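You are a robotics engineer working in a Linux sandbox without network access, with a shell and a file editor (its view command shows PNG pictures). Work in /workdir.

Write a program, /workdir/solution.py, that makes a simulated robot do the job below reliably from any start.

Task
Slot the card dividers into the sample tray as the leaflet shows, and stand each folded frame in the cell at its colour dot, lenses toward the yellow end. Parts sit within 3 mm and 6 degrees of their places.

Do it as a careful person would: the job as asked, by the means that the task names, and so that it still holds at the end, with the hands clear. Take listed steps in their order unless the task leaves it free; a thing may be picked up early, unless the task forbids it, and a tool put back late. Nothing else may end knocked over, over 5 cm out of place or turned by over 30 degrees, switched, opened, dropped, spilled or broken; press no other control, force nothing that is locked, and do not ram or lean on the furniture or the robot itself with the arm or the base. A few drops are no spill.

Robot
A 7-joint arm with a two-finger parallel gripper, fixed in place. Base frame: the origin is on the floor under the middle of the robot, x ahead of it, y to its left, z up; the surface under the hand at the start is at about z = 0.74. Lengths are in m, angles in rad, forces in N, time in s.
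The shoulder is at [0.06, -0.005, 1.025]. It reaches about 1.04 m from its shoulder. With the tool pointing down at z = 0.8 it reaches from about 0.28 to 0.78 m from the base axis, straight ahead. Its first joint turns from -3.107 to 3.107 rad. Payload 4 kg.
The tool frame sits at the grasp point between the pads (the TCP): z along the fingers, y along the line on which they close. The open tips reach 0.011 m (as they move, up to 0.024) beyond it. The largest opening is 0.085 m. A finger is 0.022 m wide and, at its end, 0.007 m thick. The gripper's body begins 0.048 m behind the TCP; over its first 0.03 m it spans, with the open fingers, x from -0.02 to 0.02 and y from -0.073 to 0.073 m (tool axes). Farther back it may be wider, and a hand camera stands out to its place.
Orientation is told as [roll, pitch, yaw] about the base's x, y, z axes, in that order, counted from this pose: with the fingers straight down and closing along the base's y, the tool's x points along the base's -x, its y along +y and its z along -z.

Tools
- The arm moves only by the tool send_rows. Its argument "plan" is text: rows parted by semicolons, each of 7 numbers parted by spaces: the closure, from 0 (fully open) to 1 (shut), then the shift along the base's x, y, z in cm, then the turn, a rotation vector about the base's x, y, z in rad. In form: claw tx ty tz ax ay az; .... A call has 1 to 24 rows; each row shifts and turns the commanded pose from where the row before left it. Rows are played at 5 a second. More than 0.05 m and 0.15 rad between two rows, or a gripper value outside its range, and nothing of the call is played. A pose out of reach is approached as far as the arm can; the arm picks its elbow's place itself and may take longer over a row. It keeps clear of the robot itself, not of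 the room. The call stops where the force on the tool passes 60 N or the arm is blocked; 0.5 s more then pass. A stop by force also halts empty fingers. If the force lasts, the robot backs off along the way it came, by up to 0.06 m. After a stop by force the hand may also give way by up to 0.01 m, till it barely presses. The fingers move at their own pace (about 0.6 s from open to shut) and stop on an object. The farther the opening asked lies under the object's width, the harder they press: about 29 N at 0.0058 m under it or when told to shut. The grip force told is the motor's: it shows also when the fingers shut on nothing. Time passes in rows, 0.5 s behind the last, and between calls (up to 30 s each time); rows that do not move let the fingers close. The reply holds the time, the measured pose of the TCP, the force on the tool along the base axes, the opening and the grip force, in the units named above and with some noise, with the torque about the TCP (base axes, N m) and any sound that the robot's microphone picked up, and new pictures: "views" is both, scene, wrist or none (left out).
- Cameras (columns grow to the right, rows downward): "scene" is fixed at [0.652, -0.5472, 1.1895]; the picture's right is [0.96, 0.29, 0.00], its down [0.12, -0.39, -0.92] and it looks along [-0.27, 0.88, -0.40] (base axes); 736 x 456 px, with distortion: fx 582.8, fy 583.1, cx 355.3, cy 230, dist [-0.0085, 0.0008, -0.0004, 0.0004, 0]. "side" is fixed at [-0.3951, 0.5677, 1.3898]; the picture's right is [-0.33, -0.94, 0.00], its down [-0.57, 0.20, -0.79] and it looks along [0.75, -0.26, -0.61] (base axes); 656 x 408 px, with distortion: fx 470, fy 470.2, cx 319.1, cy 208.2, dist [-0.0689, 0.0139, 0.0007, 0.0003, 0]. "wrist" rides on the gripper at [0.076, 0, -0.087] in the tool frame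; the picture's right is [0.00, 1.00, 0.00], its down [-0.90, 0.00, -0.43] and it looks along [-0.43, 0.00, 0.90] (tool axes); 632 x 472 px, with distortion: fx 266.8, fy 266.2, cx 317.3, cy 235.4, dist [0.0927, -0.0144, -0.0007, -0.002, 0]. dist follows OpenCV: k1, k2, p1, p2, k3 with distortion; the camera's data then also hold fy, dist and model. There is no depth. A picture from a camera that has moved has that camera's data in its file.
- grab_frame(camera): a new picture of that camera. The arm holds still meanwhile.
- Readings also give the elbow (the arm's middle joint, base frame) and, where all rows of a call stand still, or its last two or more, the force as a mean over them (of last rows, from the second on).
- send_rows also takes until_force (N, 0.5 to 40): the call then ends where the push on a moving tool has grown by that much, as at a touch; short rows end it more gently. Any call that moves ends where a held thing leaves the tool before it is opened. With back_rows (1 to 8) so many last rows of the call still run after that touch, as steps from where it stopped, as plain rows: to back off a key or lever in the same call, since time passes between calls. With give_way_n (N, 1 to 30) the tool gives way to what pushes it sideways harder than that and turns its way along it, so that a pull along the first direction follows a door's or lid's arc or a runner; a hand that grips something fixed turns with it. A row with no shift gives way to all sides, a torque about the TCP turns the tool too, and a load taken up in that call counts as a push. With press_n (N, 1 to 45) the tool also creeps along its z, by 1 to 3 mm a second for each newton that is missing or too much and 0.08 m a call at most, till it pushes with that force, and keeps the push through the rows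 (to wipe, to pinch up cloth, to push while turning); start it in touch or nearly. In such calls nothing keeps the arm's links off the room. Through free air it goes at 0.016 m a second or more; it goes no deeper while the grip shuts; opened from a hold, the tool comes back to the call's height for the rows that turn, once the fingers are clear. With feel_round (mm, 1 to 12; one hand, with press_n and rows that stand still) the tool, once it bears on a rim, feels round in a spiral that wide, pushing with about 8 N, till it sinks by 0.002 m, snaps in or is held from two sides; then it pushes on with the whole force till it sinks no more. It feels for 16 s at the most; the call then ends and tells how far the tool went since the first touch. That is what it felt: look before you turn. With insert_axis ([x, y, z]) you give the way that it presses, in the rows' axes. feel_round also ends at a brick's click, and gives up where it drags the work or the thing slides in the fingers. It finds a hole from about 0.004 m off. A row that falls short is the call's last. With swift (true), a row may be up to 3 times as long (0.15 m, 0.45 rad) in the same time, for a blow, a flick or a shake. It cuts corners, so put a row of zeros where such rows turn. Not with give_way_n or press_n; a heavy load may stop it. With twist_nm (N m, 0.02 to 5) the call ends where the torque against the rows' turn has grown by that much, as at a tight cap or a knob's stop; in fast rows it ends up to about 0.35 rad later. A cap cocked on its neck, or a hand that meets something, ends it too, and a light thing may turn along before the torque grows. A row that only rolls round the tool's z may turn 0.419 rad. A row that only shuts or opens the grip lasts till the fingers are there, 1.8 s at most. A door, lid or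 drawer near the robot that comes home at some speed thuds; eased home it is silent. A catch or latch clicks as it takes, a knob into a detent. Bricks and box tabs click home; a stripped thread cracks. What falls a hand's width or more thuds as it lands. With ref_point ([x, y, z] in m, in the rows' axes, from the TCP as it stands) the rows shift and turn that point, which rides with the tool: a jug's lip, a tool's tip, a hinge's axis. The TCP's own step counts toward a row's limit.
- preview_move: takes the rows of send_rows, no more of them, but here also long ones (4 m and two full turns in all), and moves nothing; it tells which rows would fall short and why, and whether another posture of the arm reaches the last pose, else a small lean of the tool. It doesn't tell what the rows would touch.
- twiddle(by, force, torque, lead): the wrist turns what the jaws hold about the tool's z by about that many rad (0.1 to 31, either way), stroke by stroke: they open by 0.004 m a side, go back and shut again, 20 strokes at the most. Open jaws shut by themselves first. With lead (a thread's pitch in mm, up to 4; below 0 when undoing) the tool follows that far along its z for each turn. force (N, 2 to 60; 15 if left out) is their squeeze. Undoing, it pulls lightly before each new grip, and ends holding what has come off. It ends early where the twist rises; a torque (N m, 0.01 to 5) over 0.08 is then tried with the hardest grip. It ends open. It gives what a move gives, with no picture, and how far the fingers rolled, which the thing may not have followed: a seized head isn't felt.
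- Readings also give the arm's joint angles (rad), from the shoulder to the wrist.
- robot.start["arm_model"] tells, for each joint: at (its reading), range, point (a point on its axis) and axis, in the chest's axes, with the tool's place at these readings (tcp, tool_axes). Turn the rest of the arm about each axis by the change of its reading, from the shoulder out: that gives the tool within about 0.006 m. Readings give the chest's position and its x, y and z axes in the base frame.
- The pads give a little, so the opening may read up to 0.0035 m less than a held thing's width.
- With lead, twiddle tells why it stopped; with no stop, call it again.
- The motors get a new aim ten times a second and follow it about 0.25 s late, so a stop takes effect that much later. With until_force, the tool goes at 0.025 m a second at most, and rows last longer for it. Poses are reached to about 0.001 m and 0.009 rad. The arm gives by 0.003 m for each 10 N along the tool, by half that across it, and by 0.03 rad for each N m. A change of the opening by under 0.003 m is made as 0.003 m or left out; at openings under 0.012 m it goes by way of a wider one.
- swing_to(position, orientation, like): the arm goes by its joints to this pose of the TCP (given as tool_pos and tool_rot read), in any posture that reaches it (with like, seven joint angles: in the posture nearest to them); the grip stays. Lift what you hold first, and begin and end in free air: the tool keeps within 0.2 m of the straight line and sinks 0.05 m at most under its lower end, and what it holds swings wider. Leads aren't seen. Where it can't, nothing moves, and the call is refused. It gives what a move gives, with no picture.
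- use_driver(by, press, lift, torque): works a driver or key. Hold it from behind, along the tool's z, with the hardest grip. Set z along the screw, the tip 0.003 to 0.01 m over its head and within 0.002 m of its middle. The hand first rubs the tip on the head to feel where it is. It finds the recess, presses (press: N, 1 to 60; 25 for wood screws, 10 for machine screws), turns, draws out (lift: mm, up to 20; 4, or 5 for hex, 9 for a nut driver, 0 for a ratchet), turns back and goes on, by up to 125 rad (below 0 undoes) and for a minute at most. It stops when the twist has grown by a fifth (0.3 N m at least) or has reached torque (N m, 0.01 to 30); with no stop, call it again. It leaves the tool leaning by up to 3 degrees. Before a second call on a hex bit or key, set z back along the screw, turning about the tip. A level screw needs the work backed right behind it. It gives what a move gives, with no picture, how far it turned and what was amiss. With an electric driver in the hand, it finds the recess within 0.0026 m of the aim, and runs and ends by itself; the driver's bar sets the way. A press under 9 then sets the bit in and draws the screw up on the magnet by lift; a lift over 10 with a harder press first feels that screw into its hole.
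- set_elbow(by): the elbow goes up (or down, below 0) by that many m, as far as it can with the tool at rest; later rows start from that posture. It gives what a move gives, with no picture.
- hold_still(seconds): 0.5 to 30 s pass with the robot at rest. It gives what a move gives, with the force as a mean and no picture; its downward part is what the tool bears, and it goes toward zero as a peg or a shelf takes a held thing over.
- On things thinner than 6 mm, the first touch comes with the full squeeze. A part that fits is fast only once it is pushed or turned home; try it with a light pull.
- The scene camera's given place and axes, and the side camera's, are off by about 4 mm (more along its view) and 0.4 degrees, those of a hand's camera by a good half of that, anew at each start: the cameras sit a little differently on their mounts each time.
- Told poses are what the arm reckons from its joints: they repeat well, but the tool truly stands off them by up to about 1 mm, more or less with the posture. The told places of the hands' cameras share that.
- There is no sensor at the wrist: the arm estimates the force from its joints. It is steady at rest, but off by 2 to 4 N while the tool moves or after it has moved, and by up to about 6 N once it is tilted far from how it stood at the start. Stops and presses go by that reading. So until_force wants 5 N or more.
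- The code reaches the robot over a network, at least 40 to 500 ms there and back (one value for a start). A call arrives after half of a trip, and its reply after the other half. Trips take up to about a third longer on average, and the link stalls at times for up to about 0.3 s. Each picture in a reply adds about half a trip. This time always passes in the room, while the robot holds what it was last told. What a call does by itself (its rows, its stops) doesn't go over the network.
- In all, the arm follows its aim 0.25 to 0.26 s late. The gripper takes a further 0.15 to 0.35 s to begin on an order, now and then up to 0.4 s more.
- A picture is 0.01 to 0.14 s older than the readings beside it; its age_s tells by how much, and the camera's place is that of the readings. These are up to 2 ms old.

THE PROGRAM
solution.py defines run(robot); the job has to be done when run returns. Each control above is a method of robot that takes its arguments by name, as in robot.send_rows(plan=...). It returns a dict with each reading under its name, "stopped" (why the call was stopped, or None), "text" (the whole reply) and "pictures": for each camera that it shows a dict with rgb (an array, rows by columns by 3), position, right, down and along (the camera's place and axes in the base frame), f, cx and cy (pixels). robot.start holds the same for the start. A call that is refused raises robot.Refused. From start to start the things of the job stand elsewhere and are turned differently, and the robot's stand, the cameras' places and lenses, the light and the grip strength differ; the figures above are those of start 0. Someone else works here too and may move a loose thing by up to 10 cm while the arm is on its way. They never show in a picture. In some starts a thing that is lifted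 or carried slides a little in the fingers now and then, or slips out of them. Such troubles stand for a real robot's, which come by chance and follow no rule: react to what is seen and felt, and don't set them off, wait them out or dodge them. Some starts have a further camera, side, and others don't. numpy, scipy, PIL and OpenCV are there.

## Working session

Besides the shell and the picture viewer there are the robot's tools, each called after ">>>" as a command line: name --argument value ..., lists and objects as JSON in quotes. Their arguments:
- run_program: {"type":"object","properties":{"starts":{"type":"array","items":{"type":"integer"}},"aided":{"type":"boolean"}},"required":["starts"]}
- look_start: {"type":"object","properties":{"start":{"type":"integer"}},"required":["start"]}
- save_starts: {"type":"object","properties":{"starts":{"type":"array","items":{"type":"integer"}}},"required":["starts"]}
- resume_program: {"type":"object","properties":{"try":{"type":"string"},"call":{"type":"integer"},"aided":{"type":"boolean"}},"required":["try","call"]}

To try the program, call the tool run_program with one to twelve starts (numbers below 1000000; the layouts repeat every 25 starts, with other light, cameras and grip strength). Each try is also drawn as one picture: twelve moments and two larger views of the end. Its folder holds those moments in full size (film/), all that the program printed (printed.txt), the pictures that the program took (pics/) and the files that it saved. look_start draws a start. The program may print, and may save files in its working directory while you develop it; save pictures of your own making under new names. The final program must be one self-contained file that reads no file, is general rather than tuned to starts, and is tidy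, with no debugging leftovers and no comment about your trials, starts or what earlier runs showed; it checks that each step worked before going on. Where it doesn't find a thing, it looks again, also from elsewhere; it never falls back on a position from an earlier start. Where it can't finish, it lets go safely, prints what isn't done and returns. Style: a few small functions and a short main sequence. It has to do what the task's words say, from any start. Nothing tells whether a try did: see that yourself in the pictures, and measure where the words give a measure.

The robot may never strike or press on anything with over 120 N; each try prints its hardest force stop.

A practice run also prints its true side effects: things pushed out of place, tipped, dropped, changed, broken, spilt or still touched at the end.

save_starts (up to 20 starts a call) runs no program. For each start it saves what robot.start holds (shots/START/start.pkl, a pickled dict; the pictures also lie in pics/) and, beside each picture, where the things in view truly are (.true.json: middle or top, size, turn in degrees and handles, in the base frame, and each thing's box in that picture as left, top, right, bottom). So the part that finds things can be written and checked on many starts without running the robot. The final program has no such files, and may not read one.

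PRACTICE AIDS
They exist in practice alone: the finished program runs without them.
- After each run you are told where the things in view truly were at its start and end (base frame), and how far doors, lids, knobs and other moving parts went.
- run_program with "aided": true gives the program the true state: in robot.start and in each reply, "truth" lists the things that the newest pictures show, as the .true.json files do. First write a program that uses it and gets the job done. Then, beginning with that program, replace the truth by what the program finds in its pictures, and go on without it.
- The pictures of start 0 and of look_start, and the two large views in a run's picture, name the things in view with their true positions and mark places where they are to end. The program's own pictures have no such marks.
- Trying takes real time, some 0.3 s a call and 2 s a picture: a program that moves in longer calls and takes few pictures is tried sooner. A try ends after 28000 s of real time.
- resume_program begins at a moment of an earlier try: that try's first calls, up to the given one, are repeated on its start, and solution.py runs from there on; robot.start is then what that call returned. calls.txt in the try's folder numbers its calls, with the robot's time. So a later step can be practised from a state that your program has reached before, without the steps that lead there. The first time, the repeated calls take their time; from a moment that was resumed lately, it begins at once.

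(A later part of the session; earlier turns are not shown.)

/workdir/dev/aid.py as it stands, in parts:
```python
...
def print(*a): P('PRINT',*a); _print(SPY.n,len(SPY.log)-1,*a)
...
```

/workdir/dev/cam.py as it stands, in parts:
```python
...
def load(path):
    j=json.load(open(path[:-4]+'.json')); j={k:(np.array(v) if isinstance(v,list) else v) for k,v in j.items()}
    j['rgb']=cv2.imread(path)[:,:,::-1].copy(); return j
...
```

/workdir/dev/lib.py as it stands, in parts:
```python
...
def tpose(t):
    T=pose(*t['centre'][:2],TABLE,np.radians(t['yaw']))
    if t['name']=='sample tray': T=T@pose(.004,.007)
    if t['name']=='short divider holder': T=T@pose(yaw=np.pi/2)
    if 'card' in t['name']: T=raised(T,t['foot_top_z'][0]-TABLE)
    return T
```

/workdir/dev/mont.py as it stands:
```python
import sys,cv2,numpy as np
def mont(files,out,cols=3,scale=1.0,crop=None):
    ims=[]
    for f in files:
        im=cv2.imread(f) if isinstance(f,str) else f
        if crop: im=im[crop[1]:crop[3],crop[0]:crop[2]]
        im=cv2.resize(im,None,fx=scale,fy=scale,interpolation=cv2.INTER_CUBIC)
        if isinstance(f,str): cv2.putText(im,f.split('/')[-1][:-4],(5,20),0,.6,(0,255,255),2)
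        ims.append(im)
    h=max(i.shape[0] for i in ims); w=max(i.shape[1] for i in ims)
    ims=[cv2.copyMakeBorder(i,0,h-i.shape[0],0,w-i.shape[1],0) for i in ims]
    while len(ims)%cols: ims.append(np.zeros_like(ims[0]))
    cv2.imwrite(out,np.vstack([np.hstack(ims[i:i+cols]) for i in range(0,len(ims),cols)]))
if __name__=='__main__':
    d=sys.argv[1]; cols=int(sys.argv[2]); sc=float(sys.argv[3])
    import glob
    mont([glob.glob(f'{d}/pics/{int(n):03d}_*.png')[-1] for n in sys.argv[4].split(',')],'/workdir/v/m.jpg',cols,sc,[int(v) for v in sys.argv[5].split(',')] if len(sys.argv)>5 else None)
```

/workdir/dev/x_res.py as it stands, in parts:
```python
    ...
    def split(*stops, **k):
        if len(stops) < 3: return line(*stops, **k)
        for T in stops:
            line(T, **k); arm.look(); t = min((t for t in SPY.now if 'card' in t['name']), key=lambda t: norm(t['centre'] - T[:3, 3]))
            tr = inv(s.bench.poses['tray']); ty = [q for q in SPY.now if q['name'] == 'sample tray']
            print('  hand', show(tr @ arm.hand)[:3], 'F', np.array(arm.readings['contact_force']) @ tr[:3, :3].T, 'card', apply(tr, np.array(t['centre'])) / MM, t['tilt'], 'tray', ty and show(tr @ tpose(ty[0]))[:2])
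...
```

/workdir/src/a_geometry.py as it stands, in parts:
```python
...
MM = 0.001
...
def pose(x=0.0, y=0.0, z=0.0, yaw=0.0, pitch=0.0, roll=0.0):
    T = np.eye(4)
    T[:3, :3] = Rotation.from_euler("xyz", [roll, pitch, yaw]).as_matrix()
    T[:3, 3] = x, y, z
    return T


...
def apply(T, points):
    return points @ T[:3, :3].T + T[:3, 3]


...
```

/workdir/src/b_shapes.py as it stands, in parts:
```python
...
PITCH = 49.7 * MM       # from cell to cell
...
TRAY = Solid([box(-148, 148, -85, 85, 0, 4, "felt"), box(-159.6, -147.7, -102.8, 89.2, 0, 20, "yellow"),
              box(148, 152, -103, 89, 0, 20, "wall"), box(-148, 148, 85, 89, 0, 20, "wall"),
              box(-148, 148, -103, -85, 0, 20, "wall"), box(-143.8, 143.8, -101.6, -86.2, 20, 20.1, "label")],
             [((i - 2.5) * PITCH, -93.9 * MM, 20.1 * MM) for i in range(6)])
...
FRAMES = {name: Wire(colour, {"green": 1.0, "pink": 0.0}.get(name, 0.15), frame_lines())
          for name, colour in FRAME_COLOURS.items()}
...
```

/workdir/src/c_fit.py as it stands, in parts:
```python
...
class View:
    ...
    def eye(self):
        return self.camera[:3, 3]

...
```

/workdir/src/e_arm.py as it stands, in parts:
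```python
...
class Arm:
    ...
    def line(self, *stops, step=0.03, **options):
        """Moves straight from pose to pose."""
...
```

View /workdir/runs/047_start304/film.png

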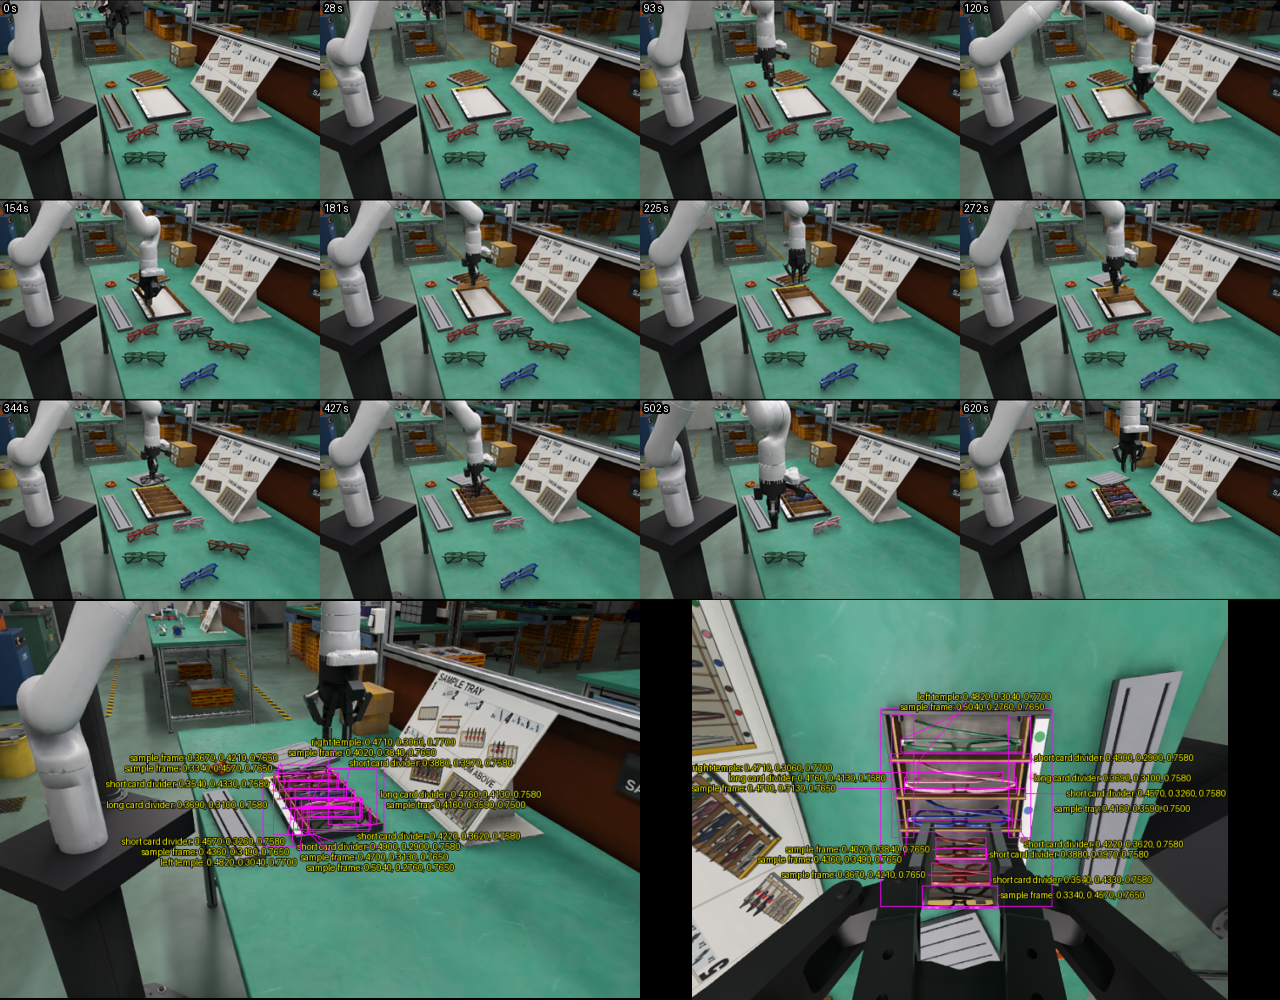

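```bash
cd /workdir && ls runs | head -12; grep -il "leaflet" dev/*.py | head; for f in dev/ex1.py dev/ex2.py dev/ex3.py; do echo == $f; head -c 900 $f; done; for d in runs/00[1-6]*; do echo $d $(ls $d/pics | grep -c png); done
```

```text
003_start0
004_start0
005_start10
006_start0
007_start0
008_start4
009_start0
010_start1
010_start19
010_start2
010_start20
010_start3
dev/ex1.py
dev/ex2.py
dev/solution_023.py
dev/solution_039.py
dev/solution_047.py
dev/tl.py
== dev/ex1.py
def run(robot):
    A=Arm(robot)
    print(robot.start.keys()); print(type(robot.start['truth']))
    c=np.array([.416,.397,0]); a=np.radians(-42); T=Rz(a)
    def P(x,y,z): return c+T@np.array([x,y,0])+[0,0,z]
    y0=a+np.pi/2
    def view(p,R,both=False):
        A.go(p,R); r=A.shot(); 
        if both: A.shot('scene'); A.shot('side')
        return r
    r=view(P(0,-.03,1.0),toolR(y0),True)
    print(r.keys()); print(r['text']); print(A.last['text'])
    view(P(0,0.0,.9),toolR(y0))
    view(P(0,0.03,.85),toolR(y0))
    # leaflet
    view(P(0,0.09,.97),toolR(y0,-0.35),True)
    view(P(0,0.0,.9),toolR(y0))
    # corners
    for x in (-.135,.135):
        view(P(x,0.0,.86),toolR(y0))
        view(P(x,0.0,.79),toolR(y0))
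        view(P(x,0.06,.79),toolR(y0))
        view(P(x,-0.06,.79),toolR(y0))
        A.go(P(x,0.0,.86))
    view(P(0,0,.9),toolR(a))
    view(P(-.06,0.0,.80),toolR(a))
  == dev/ex2.py
def run(robot):
    A=Arm(robot)
    c=np.array([.416,.397,0]); a=np.radians(-42); T=Rz(a)
    def P(x,y,z): return c+T@np.array([x,y,0])+[0,0,z]
    y0=a+np.pi/2
    def view(p,R,both=False):
        A.go(p,R); r=A.shot()
        return r
    def err(p,R,tag):
        print(tag,'err',np.round(1000*(A.p-p),1),np.round(1000*Rot.from_matrix(A.R@R.T).as_rotvec(),0),'F',A.last['contact_force'],A.last['time_s'])
    R=toolR(a); p=P(0,0,.85)
    A.go(p,R)
    for i in range(3): A.rows([[0]*7]); err(p,R,'still')
    for i in range(4):
        A.rows([[0,*(100*(p-A.p)),*Rot.from_matrix(R@A.R.T).as_rotvec()]]); err(p,R,'corr')
    for i in range(8):
        A.rows([[0,.05,0,0,0,0,0]]); p=p+[.0005,0,0]; err(p,R,'dx')
    for i in range(6):
        A.rows([[0,-.05,0,0,0,0,0]]); p=p+[-.0005,0,0]; err(p,R,'-dx')
    for i in range(6):
        A.rows([[0,0,0,0,0,0,.002]]); R=Rz(.002)@R; err(p,R,'dyaw'== dev/ex3.py

def run(robot):
    robot=Spy(robot); arm=Arm(robot)
    try: go(robot,arm)
    finally: robot.save(mount=arm.mount)
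def go(robot,arm):
    def P(*a): print(robot.n,len(robot.log),*a)
    def state(): return 'z %.1f F %s w %.1f g %.0f %s'%(1000*(arm.hand[2,3]-TABLE),arm.readings['contact_force'],arm.width*1000,arm.readings['grasp_force'],arm.readings['stopped'])
    tray=tpose(robot.get('sample tray')[0]); views=[]
    for yaw,x,y,z in ((np.pi,0,-.02,.21),(-np.pi/2,0,-.04,.19),(0,-.04,-.04,.14)):
        arm.arc(tray@pose(x,y,z,yaw)); views.append(arm.look())
    arm.mount,tray=calibrate(views,tray); P('mount',1000*pose_step(inv(MOUNT)@arm.mount),show(tray))
    for w in (.002,.025):
        arm.open_to(w); arm.line(tray@pose(z=.036)); P(state())
        for k in range(14):
            arm.line(raised(arm.aim,-.001)); P(state())
            if arm.readings['contact_force'][2]>10: break
runs/003_start0 53
runs/004_start0 24
runs/005_start10 17
runs/006_start0 29
```

```bash
cd /workdir && python3 - <<'E'
import glob,cv2,numpy as np
fs=sorted(glob.glob('runs/004_start0/pics/*_wrist.png'))
ims=[]
for f in fs:
    im=cv2.resize(cv2.imread(f),(237,177),interpolation=cv2.INTER_AREA); cv2.putText(im,f.split('/')[-1][:3],(5,18),0,.6,(0,255,255),2); ims.append(im)
while len(ims)%6: ims.append(ims[0]*0)
cv2.imwrite('v/m.jpg',np.vstack([np.hstack(ims[i:i+6]) for i in range(0,len(ims),6)]))
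E
grep -n -i -A12 "leaflet" dev/ex2.py | head -30
```

```text
30:    # leaflet top view
31-    A.go(P(0,0,.95),toolR(y0-.3))
32-    La=np.radians(-40); Lc=np.array([.622,.598,0])
33-    def Lp(x,y,z): return Lc+Rz(La)@np.array([x,y,0])+[0,0,z]
34-    for x,y,z,l in [(.13,-.11,.88,-.3),(.13,-.095,.85,-.3),(.10,-.095,.85,-.3),(.16,-.095,.85,-.3),(0,-.095,.85,-.3)]:
35-        view(Lp(x,y,z),toolR(La+np.pi/2-.1,l))
36-    A.go(P(0,0,.95),toolR(y0-.3))
37-    # frame from many sides
38-    f=np.array([.611,-.003,0]); fa=np.radians(22)
39-    A.go(f+[0,0,.9],toolR(fa-.3))
40-    for k in range(8):
41-        ya=fa-.3-k*np.pi/4*.97
42-        view(f+Rz(ya)@[.0,0,.815],toolR(ya))
```

View /workdir/v/m.jpg

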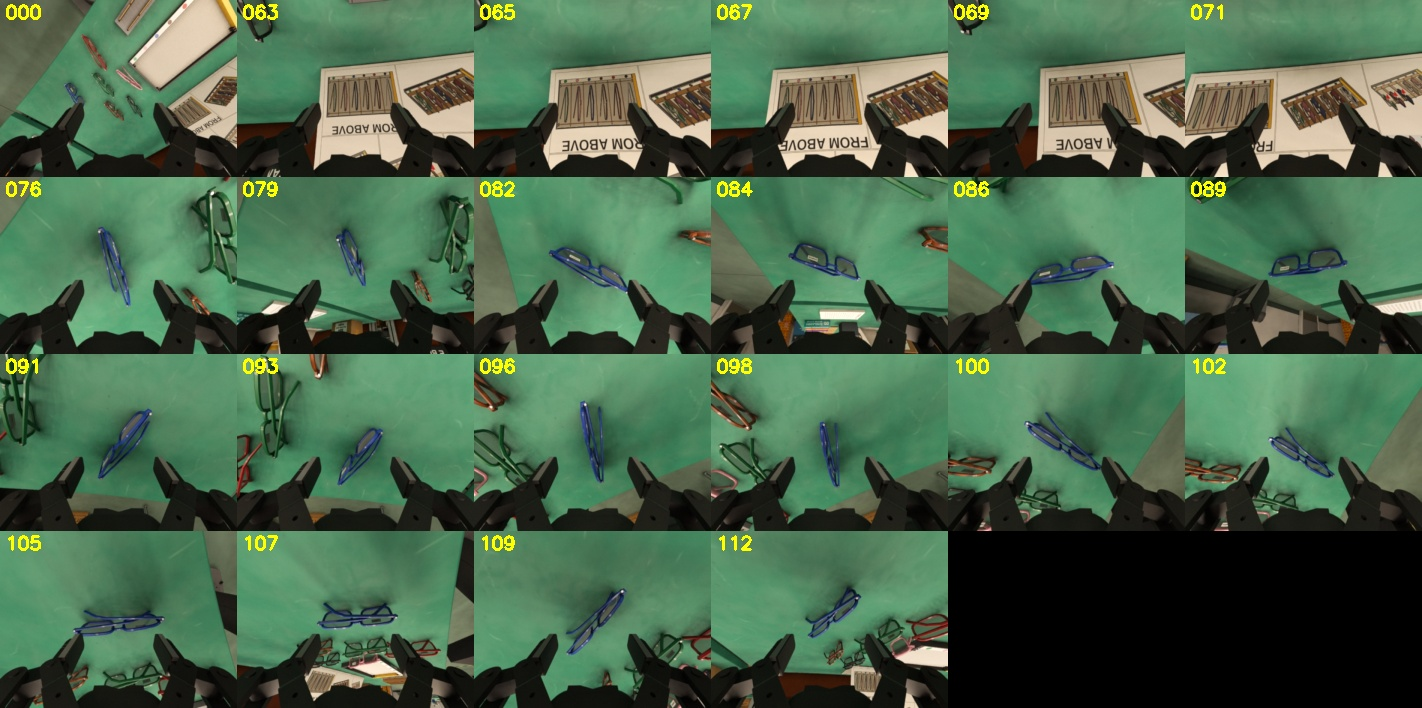

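```bash
cd /workdir && python3 - <<'E'
import cv2,json,numpy as np
d=json.load(open('runs/004_start0/pics/065_wrist.json')); print({k:d[k] for k in d if k in('f','fx','fy','cx','cy','dist')})
im=cv2.imread('runs/004_start0/pics/065_wrist.png')
K=np.array([[d.get('f',d.get('fx')),0,d['cx']],[0,d['fy'],d['cy']],[0,0,1]])
K2=K.copy(); K2[:2]*=5; K2[0,2]-=190*5; K2[1,2]-=180*5
m=cv2.initUndistortRectifyMap(K,np.array(d['dist']),None,K2,(1400,900),cv2.CV_32FC1)
cv2.imwrite('v/leaf.png',cv2.remap(im,*m,cv2.INTER_CUBIC))
E
```

```text
{'f': 266.8, 'cx': 317.3, 'cy': 235.4, 'fy': 266.2, 'dist': [0.0927, -0.0144, -0.0007, -0.002, 0]}
```

View /workdir/v/leaf.png

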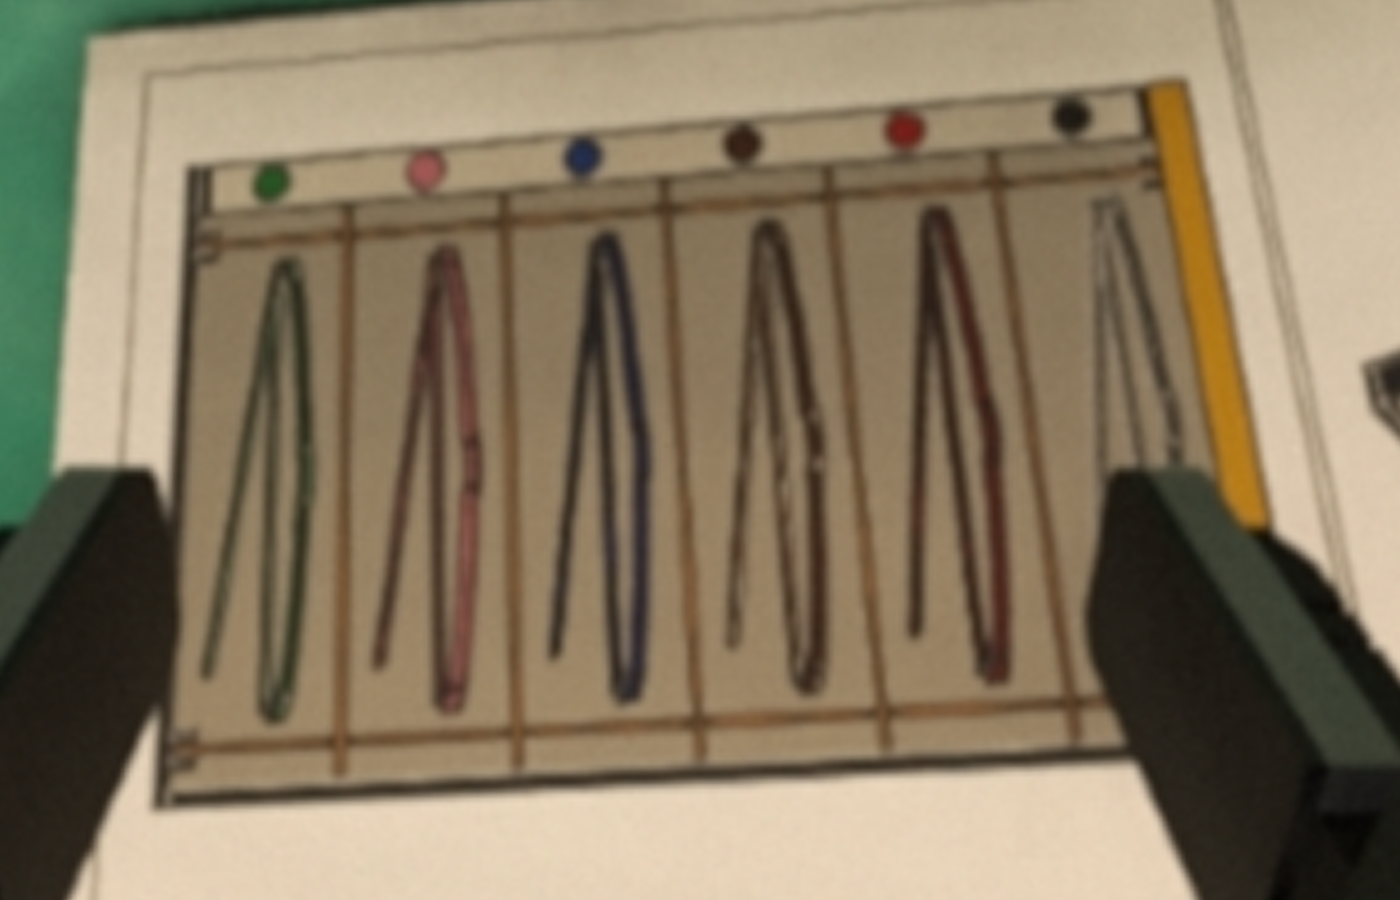

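```bash
cd /workdir/dev && python3 - <<'E'
from lib import *
px=np.float32([(998,181),(832,195),(667,209),(506,222),(349,236),(1071,703),(883,712),(697,723),(516,733),(340,742)])
mm=np.float32([((n-2)*49.7,y) for y in(-74.3,74.3) for n in range(5)])
S=4.5; to=lambda p:np.c_[(170-p[:,0])*S,(p[:,1]+110)*S]
H,_=cv2.findHomography(px,np.float32(to(mm))); print('residual mm',np.abs(cv2.perspectiveTransform(px[None],H)[0]-to(mm)).max()/S)
im=cv2.warpPerspective(cv2.imread('/workdir/v/leaf.png'),H,(int(340*S),int(210*S)),flags=cv2.INTER_CUBIC)
for i in range(6):
    P=apply(pose((i-2.5)*PITCH-7.3*MM,0,0,-np.pi/2),FRAMES['black'].points)/MM
    for q in to(P[::2]): cv2.circle(im,tuple(np.int32(q*16)),14,(255,255,0),-1,cv2.LINE_AA,4)
for q in to(TRAY.dots/MM): cv2.circle(im,tuple(np.int32(q)),3,(255,255,0),-1)
for x in(-148,148): cv2.line(im,*[tuple(np.int32(q)) for q in to(np.array([[x,-60],[x,60]]))],(255,255,0),1)
cv2.imwrite('/workdir/v/m.jpg',im)
E
```

```text
residual mm 0.24217394
```

View /workdir/v/m.jpg

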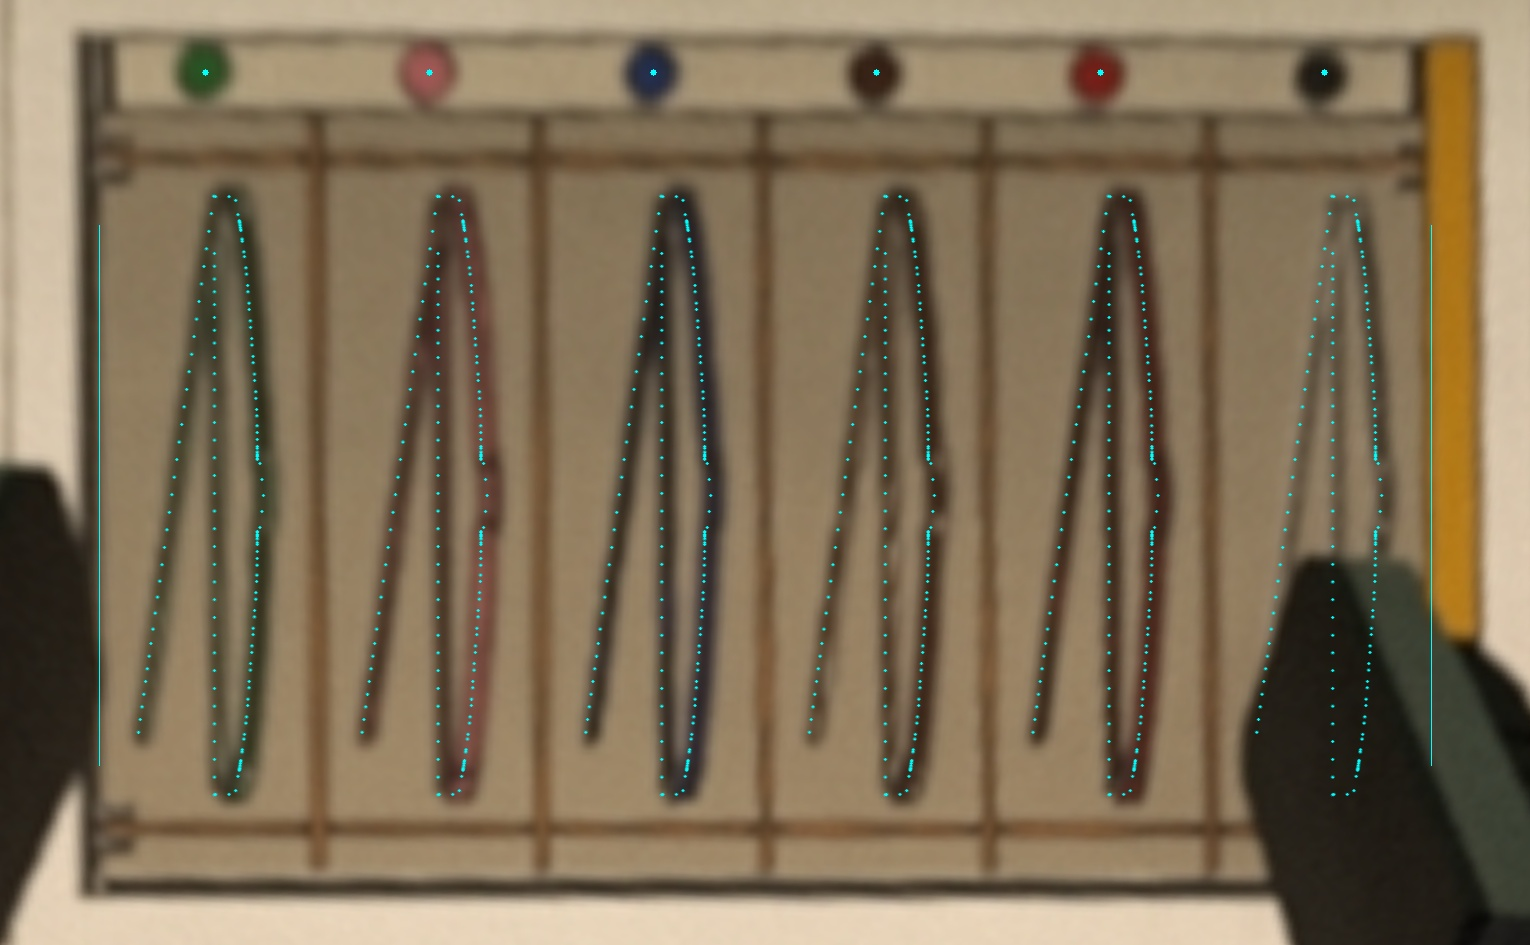

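```bash
cd /workdir/dev && sed -n '/^def frame_lines/,/^TRAY/p' ../src/b_shapes.py | head -30 && cat > t_leaf.py <<'E'
from lib import *
from scipy.ndimage import gaussian_filter1d
S=5; W,Hh=int(350*S),int(220*S)
to=lambda p:np.c_[(175-p[:,0])*S,(p[:,1]+115)*S]
def undist(n):
    d=json.load(open(f'/workdir/runs/004_start0/pics/{n}_wrist.json')); im=cv2.imread(f'/workdir/runs/004_start0/pics/{n}_wrist.png')
    K=np.array([[d['f'],0,d['cx']],[0,d['fy'],d['cy']],[0,0,1]]); K2=K.copy(); K2[:2]*=5; K2[0,2]-=100*5; K2[1,2]-=150*5
    m=cv2.initUndistortRectifyMap(K,np.array(d['dist']),None,K2,(2400,1300),cv2.CV_32FC1)
    return cv2.remap(im,*m,cv2.INTER_CUBIC)
px=np.float32([(998,181),(832,195),(667,209),(506,222),(349,236),(1071,703),(883,712),(697,723),(516,733),(340,742)])+np.float32([450,150])
mm=np.float32([((n-2)*49.7,y) for y in(-74.3,74.3) for n in range(5)])
H,_=cv2.findHomography(px,np.float32(to(mm)))
base=undist('065'); ref=cv2.warpPerspective(base,H,(W,Hh),flags=cv2.INTER_CUBIC)
sift=cv2.SIFT_create(contrastThreshold=.01); g=lambda i:cv2.cvtColor(i,cv2.COLOR_BGR2GRAY)
k0,d0=sift.detectAndCompute(g(base),None); ims=[ref]
for n in('063','067','069'):
    u=undist(n); k,d=sift.detectAndCompute(g(u),None)
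    m=[a for a,b in cv2.BFMatcher().knnMatch(d,d0,k=2) if a.distance<.75*b.distance]
    A=np.float32([k[a.queryIdx].pt for a in m]); B=np.float32([k0[a.trainIdx].pt for a in m]); mv=np.linalg.norm(A-B,axis=1)>8
    G,_=cv2.findHomography(A[mv],B[mv],cv2.RANSAC,3)
    r=cv2.warpPerspective(u,H@G,(W,Hh),flags=cv2.INTER_CUBIC)
    mask=np.uint8((cv2.blur(g(r),(61,61))>75)&(cv2.blur(g(ref),(61,61))>75)); mask=cv2.erode(mask,np.ones((61,61)))
    _,E=cv2.findTransformECC(np.float32(g(ref)),np.float32(g(r)),np.eye(3,dtype=np.float32),cv2.MOTION_HOMOGRAPHY,(3,60,1e-6),mask,5)
    ims.append(cv2.warpPerspective(r,E,(W,Hh),flags=cv2.INTER_CUBIC|cv2.WARP_INVERSE_MAP))
cv2.imwrite('/workdir/v/m.jpg',np.vstack([np.hstack([cv2.resize(i,None,fx=.45,fy=.45,interpolation=cv2.INTER_AREA) for i in ims[a:a+2]]) for a in(0,2)]))
pickle.dump(ims,open('/tmp/leaf.pkl','wb'))
def centre(im,x,y,dy=3,w=3.5,axis=0):
    u,v=to(np.array([[x,y]]))[0]; G=np.float32(g(im))
    if axis: G=G.T; u,v=v,u
    p=gaussian_filter1d(G[int(v-dy*S):int(v+dy*S)].mean(0),2); a=int(u-w*S); q=p[a:int(u+w*S)]; i=q.argmin()
    if i in(0,len(q)-1): return np.nan
    c=a+i+.5*(q[i-1]-q[i+1])/(q[i-1]-2*q[i]+q[i+1])
    return (c/S-115) if axis else 175-c/S
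for im in ims:
    cards=np.array([[centre(im,(n-2)*49.7,y)-(n-2)*49.7 for n in range(5)] for y in(-55,-25,25,55)])
    print('cards',np.nanmedian(cards,0),'wall +150',round(centre(im,150,-40),2))
    out=[]
    for i in range(1,6):
        P=apply(pose((i-2.5)*PITCH-7.3*MM,0,0,-np.pi/2),FRAMES['black'].points)/MM; row=[]
        for y in(-25,25,40):
            xs=np.sort(P[abs(P[:,1]-y)<1.3,0]); groups=np.split(xs,np.where(np.diff(xs)>2.5)[0]+1)
            row.append([centre(im,q.mean(),y,1.5,2.5)-q.mean() for q in groups][:3]+[np.nan]*(3-len(groups)))
        out.append(row)
    out=np.array(out); print(' frames by line (front, inner, outer) at y',np.nanmedian(out,0).round(2).tolist(),'by cell',np.nanmedian(out,(1,2)))
    dots=[]
    for d in TRAY.dots/MM:
        u,v=np.int32(to(d[None])[0]); c=np.float32(im[v-35:v+36,u-45:u+46]); a=norm(c-np.median(c[:,[0,1,-2,-1]].reshape(-1,3),0),axis=2); m=cv2.moments(np.uint8(a>.5*a[25:45,35:55].mean()))
        dots.append((175-(u-45+m['m10']/m['m00'])/S-d[0],(v-35+m['m01']/m['m00'])/S-115-d[1]))
    print(' dots',np.array(dots).T.round(2).tolist())
E
python3 t_leaf.py
```

```text
def frame_lines():
    lines = [tube([(-8, -4.5, 30.4), (0, -5.5, 30.4), (8, -4.5, 30.4)], (1.7, 2.4, 1.7))]
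    rim = [(34.6 + sx * (14.3 + 0.9 * sz) + 11.6 * np.cos(t), 21.3 + sz * 7.5 + 11.6 * np.sin(t))
           for k, (sx, sz) in enumerate(((1, 1), (-1, 1), (-1, -1), (1, -1)))
           for t in (k + np.linspace(0, 1, 5)) * np.pi / 2]
    for side, fold in ((1, np.radians(8)), (-1, 0)):
        temple = [(side * (67.5 - s * np.cos(fold)), 5.5 + s * np.sin(fold), z)
                  for s, z in ((0, 32.1), (84, 32), (100, 24.8), (122, 3.7))]
        lines += [tube([(side * x, -3.9 - x / 36 + x * x / 670, z) for x, z in rim + rim[:1]], (2.1, 2.4, 2.1)),
                  tube(temple, (2.3, 1.45, 2.3)),
                  tube([(side * 60, -0.1, 32), (side * 66.4, 0.9, 32)], (2, 2.2, 2.5)),
                  tube([(side * 66.4, 0, 32), (side * 66.4, 6, 32)], (2, 2, 2.5))]
    return lines


def tip_depth(opening):
    """How far the fingertips lie below the TCP."""
    return np.sqrt((57.5 * MM) ** 2 - (opening / 2 - 5.5 * MM) ** 2) - 33 * MM


def pads(opening):
    """The two finger pads in the hand frame."""
    half, tip = opening / MM / 2, tip_depth(opening) / MM
    return Solid([box(-11, 11, y, y + 7, -tip, 37 - tip, "finger") for y in (half, -half - 7)], spacing=1.5 * MM)


TRAY = Solid([box(-148, 148, -85, 85, 0, 4, "felt"), box(-159.6, -147.7, -102.8, 89.2, 0, 20, "yellow"),
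cards [ 0.6   0.12  0.23  0.23 -0.27] wall +150 150.07
 frames by line (front, inner, outer) at y [[-0.8, -0.58, -0.86], [-0.9, -0.94, -0.94], [-1.13, -0.72, -1.2]] by cell [-0.86 -0.66 -0.97 -1.29 -0.77]
 dots [[0.88, 0.98, 0.64, 0.49, 0.47, 0.66], [0.56, -0.04, 0.19, -0.16, -0.57, -0.58]]
cards [0.4  0.24 0.34 0.41 0.07] wall +150 149.84
 frames by line (front, inner, outer) at y [[-0.81, -0.5, -1.07], [-0.99, -0.96, -1.01], [-0.91, -0.87, -1.05]] by cell [-0.89 -0.82 -1.15 -1.21 -0.99]
 dots [[0.86, 0.95, 0.5, 0.61, 0.49, 0.78], [0.61, -0.1, -0.37, -0.22, -0.33, -0.42]]
cards [ 0.55  0.28  0.09 -0.12  0.37] wall +150 150.1
 frames by line (front, inner, outer) at y [[-0.77, -0.68, -0.79], [-0.55, -1.09, -1.13], [-0.95, -1.16, -1.2]] by cell [-0.79 -0.64 -1.13 -1.22  1.12]
 dots [[0.8, 0.93, 0.56, 0.69, 0.64, 0.71], [0.63, -0.22, -0.19, -0.1, -0.39, -0.3]]
cards [0.49 0.43 0.14 0.28 0.3 ] wall +150 150.04
 frames by line (front, inner, outer) at y [[-0.75, -0.73, -0.8], [-1.0, -0.69, -0.7], [-1.14, -0.83, -0.86]] by cell [-0.64 -0.69 -1.1  -0.97 -0.62]
 dots [[0.9, 0.81, 0.66, 0.55, 0.64, 0.59], [0.73, -0.17, 0.06, -0.36, -0.54, -0.4]]
```

View /workdir/v/m.jpg

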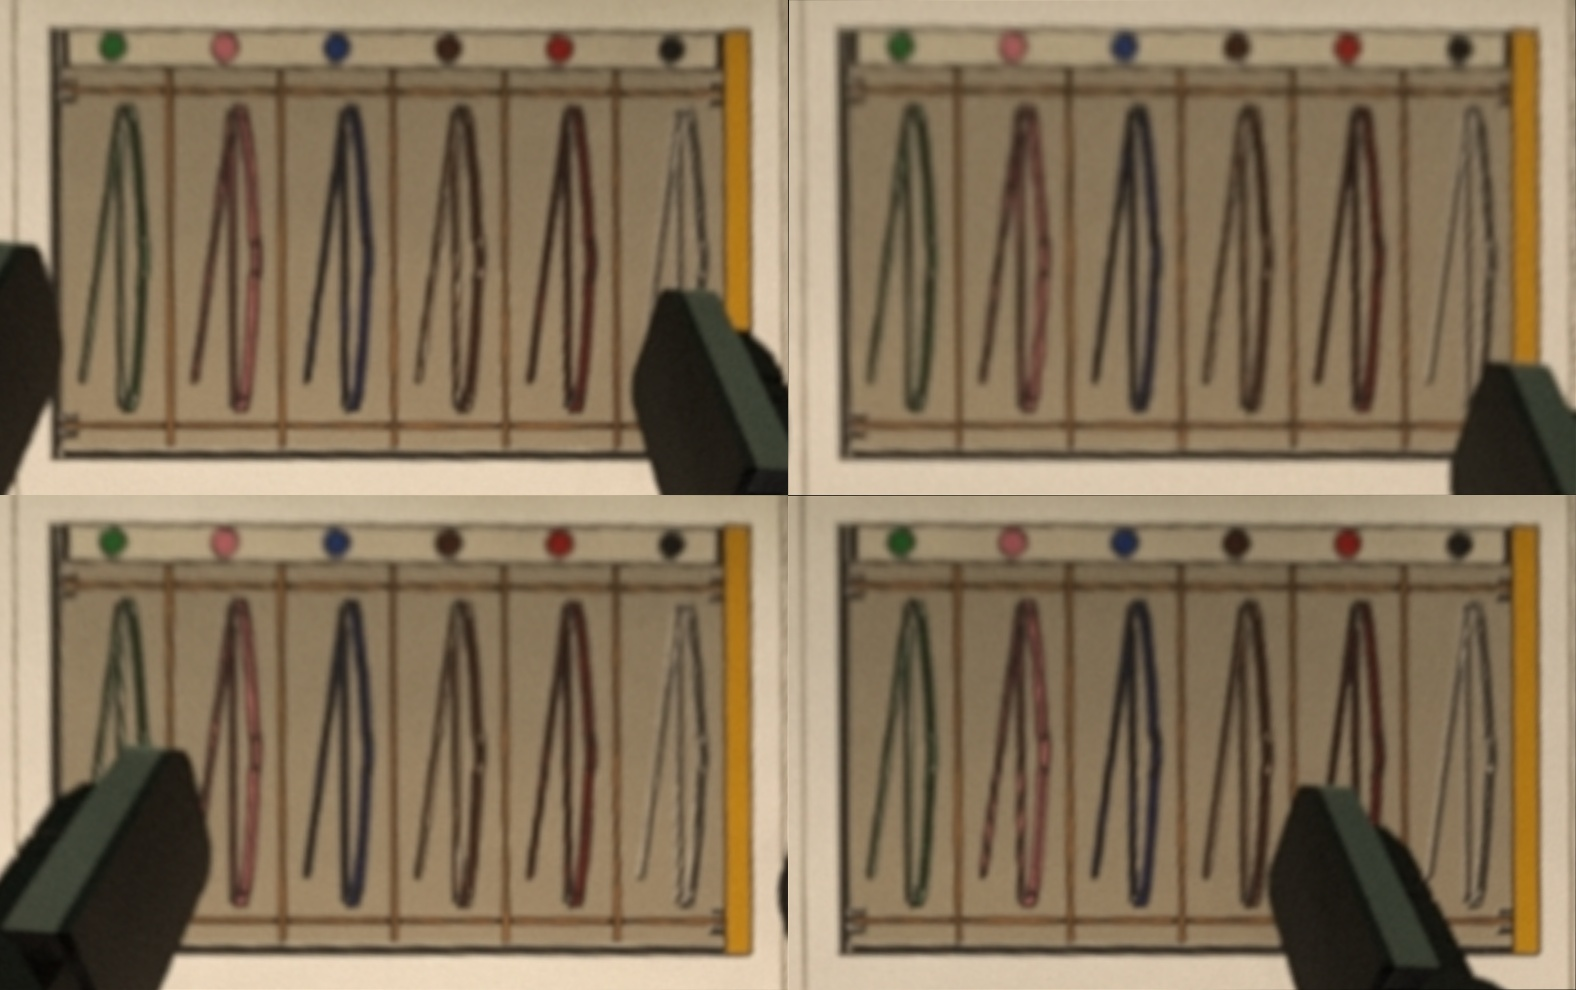

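```bash
cd /workdir/dev && cat > t_cell.py <<'E'
from lib import *
import re
W=[];D={};F=[];rel=[];C0=[];C1=[];LG=[]
for run in sorted(glob.glob('/workdir/runs/'+sys.argv[1]+'*')):
    if not os.path.exists(run+'/log.pkl'): continue
    L=pickle.load(open(run+'/log.pkl','rb'))
    if len(L['log'])<60: continue
    for l in open(run+'/log.txt'):
        m=re.search(r' (\S+) (black|red|brown|blue|pink|green) .*true (\S+) (\S+) (\S+) yaw (\S+)',l)
        if m and abs(float(m[4]))<4: D.setdefault(m[1],[]).append([float(m[k]) for k in(3,4,5,6)])
    M=L['moves']
    for k,(n,tag,r) in enumerate(M):
        if tag=='carry/set_down/release/open_to':
            W.append((M[k-1][2]['grip_width']*1e3,r['grip_width']*1e3)); a=r['tool_rot'][2]; y=np.array([-np.sin(a),np.cos(a),0])
            rel.append((abs((np.array(r['contact_force'])-M[k-1][2]['contact_force'])@y),M[k-1][2]['contact_force'][2]))
    def cards(es,name='short card divider'):
        out={}
        for e in es:
            tr=[t for t in e['truth'] if t['name']=='sample tray']
            if not tr: continue
            for t in e['truth']:
                if t['name']==name:
                    p=(inv(tpose(tr[0]))@tpose(t))[:2,3]/MM
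                    if name[0]=='l': out[np.sign(p[1])]=p-[0,np.sign(p[1])*74.3]
                    elif abs(p[1])<5: out[round(p[0]/49.67)]=p-[round(p[0]/49.67)*49.67,0]
        return out
    first=[i for i,e in enumerate(L['log']) if any(f[0] in FRAMES for f in e.get('fits',[])) and e['tag']=='take'][0]
    a,b=cards(L['log'][first-2:first]),cards(L['log'][-6:])
    la,lb=cards(L['log'][first-2:first],'long card divider'),cards(L['log'][-6:],'long card divider')
    if len(a)==5 and len(b)==5: C0.append([a[n] for n in range(-2,3)]); C1.append([b[n] for n in range(-2,3)])
    if len(la)==2 and len(lb)==2: LG.append([la[-1],la[1],lb[-1],lb[1]])
print('width held/open',np.percentile(W,[5,50,95],axis=0).T)
print('side force on release, down force',np.percentile(rel,[50,90,100],axis=0).T)
for k,v in D.items(): print(k,len(v),'true-fit mean',np.mean(v,0),'sd',np.std(v,0))
print('short before frames',np.mean(C0,0).T,'after',np.mean(C1,0).T,len(C0)); print('long before/after',np.mean(LG,0).T)
E
python3 t_cell.py '04[2456]'
```

```text
width held/open [[23.5 24.  24.2]
 [28.3 28.8 29.7]]
side force on release, down force [[0.48 1.42 4.34]
 [2.9  4.73 8.1 ]]
take 177 true-fit mean [-0.07  0.18 -0.09  0.05] sd [0.61 0.71 0.36 0.35]
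take/in_hand 173 true-fit mean [-0.1  -0.04 -0.3   0.13] sd [0.68 0.85 1.19 0.33]
carry/in_hand 168 true-fit mean [-0.29  0.21 -0.04  0.07] sd [0.72 0.57 0.86 0.34]
is_home/is_home 348 true-fit mean [ 0.    0.2  -0.03 -0.01] sd [0.52 0.63 0.34 0.34]
stage/in_hand 7 true-fit mean [ 0.74  0.49 -1.71  0.17] sd [1.06 0.66 1.95 0.3 ]
short before frames [[-0.25 -0.43 -0.59 -0.69 -0.93]
 [-0.5  -0.48 -0.65 -0.69 -0.62]] after [[-0.55 -0.75 -0.92 -1.1  -1.33]
 [-0.48 -0.61 -0.67 -0.78 -0.79]] 28
long before/after [[-0.51 -0.54 -1.06 -0.95]
 [-0.54 -0.6  -0.59 -0.72]]
```

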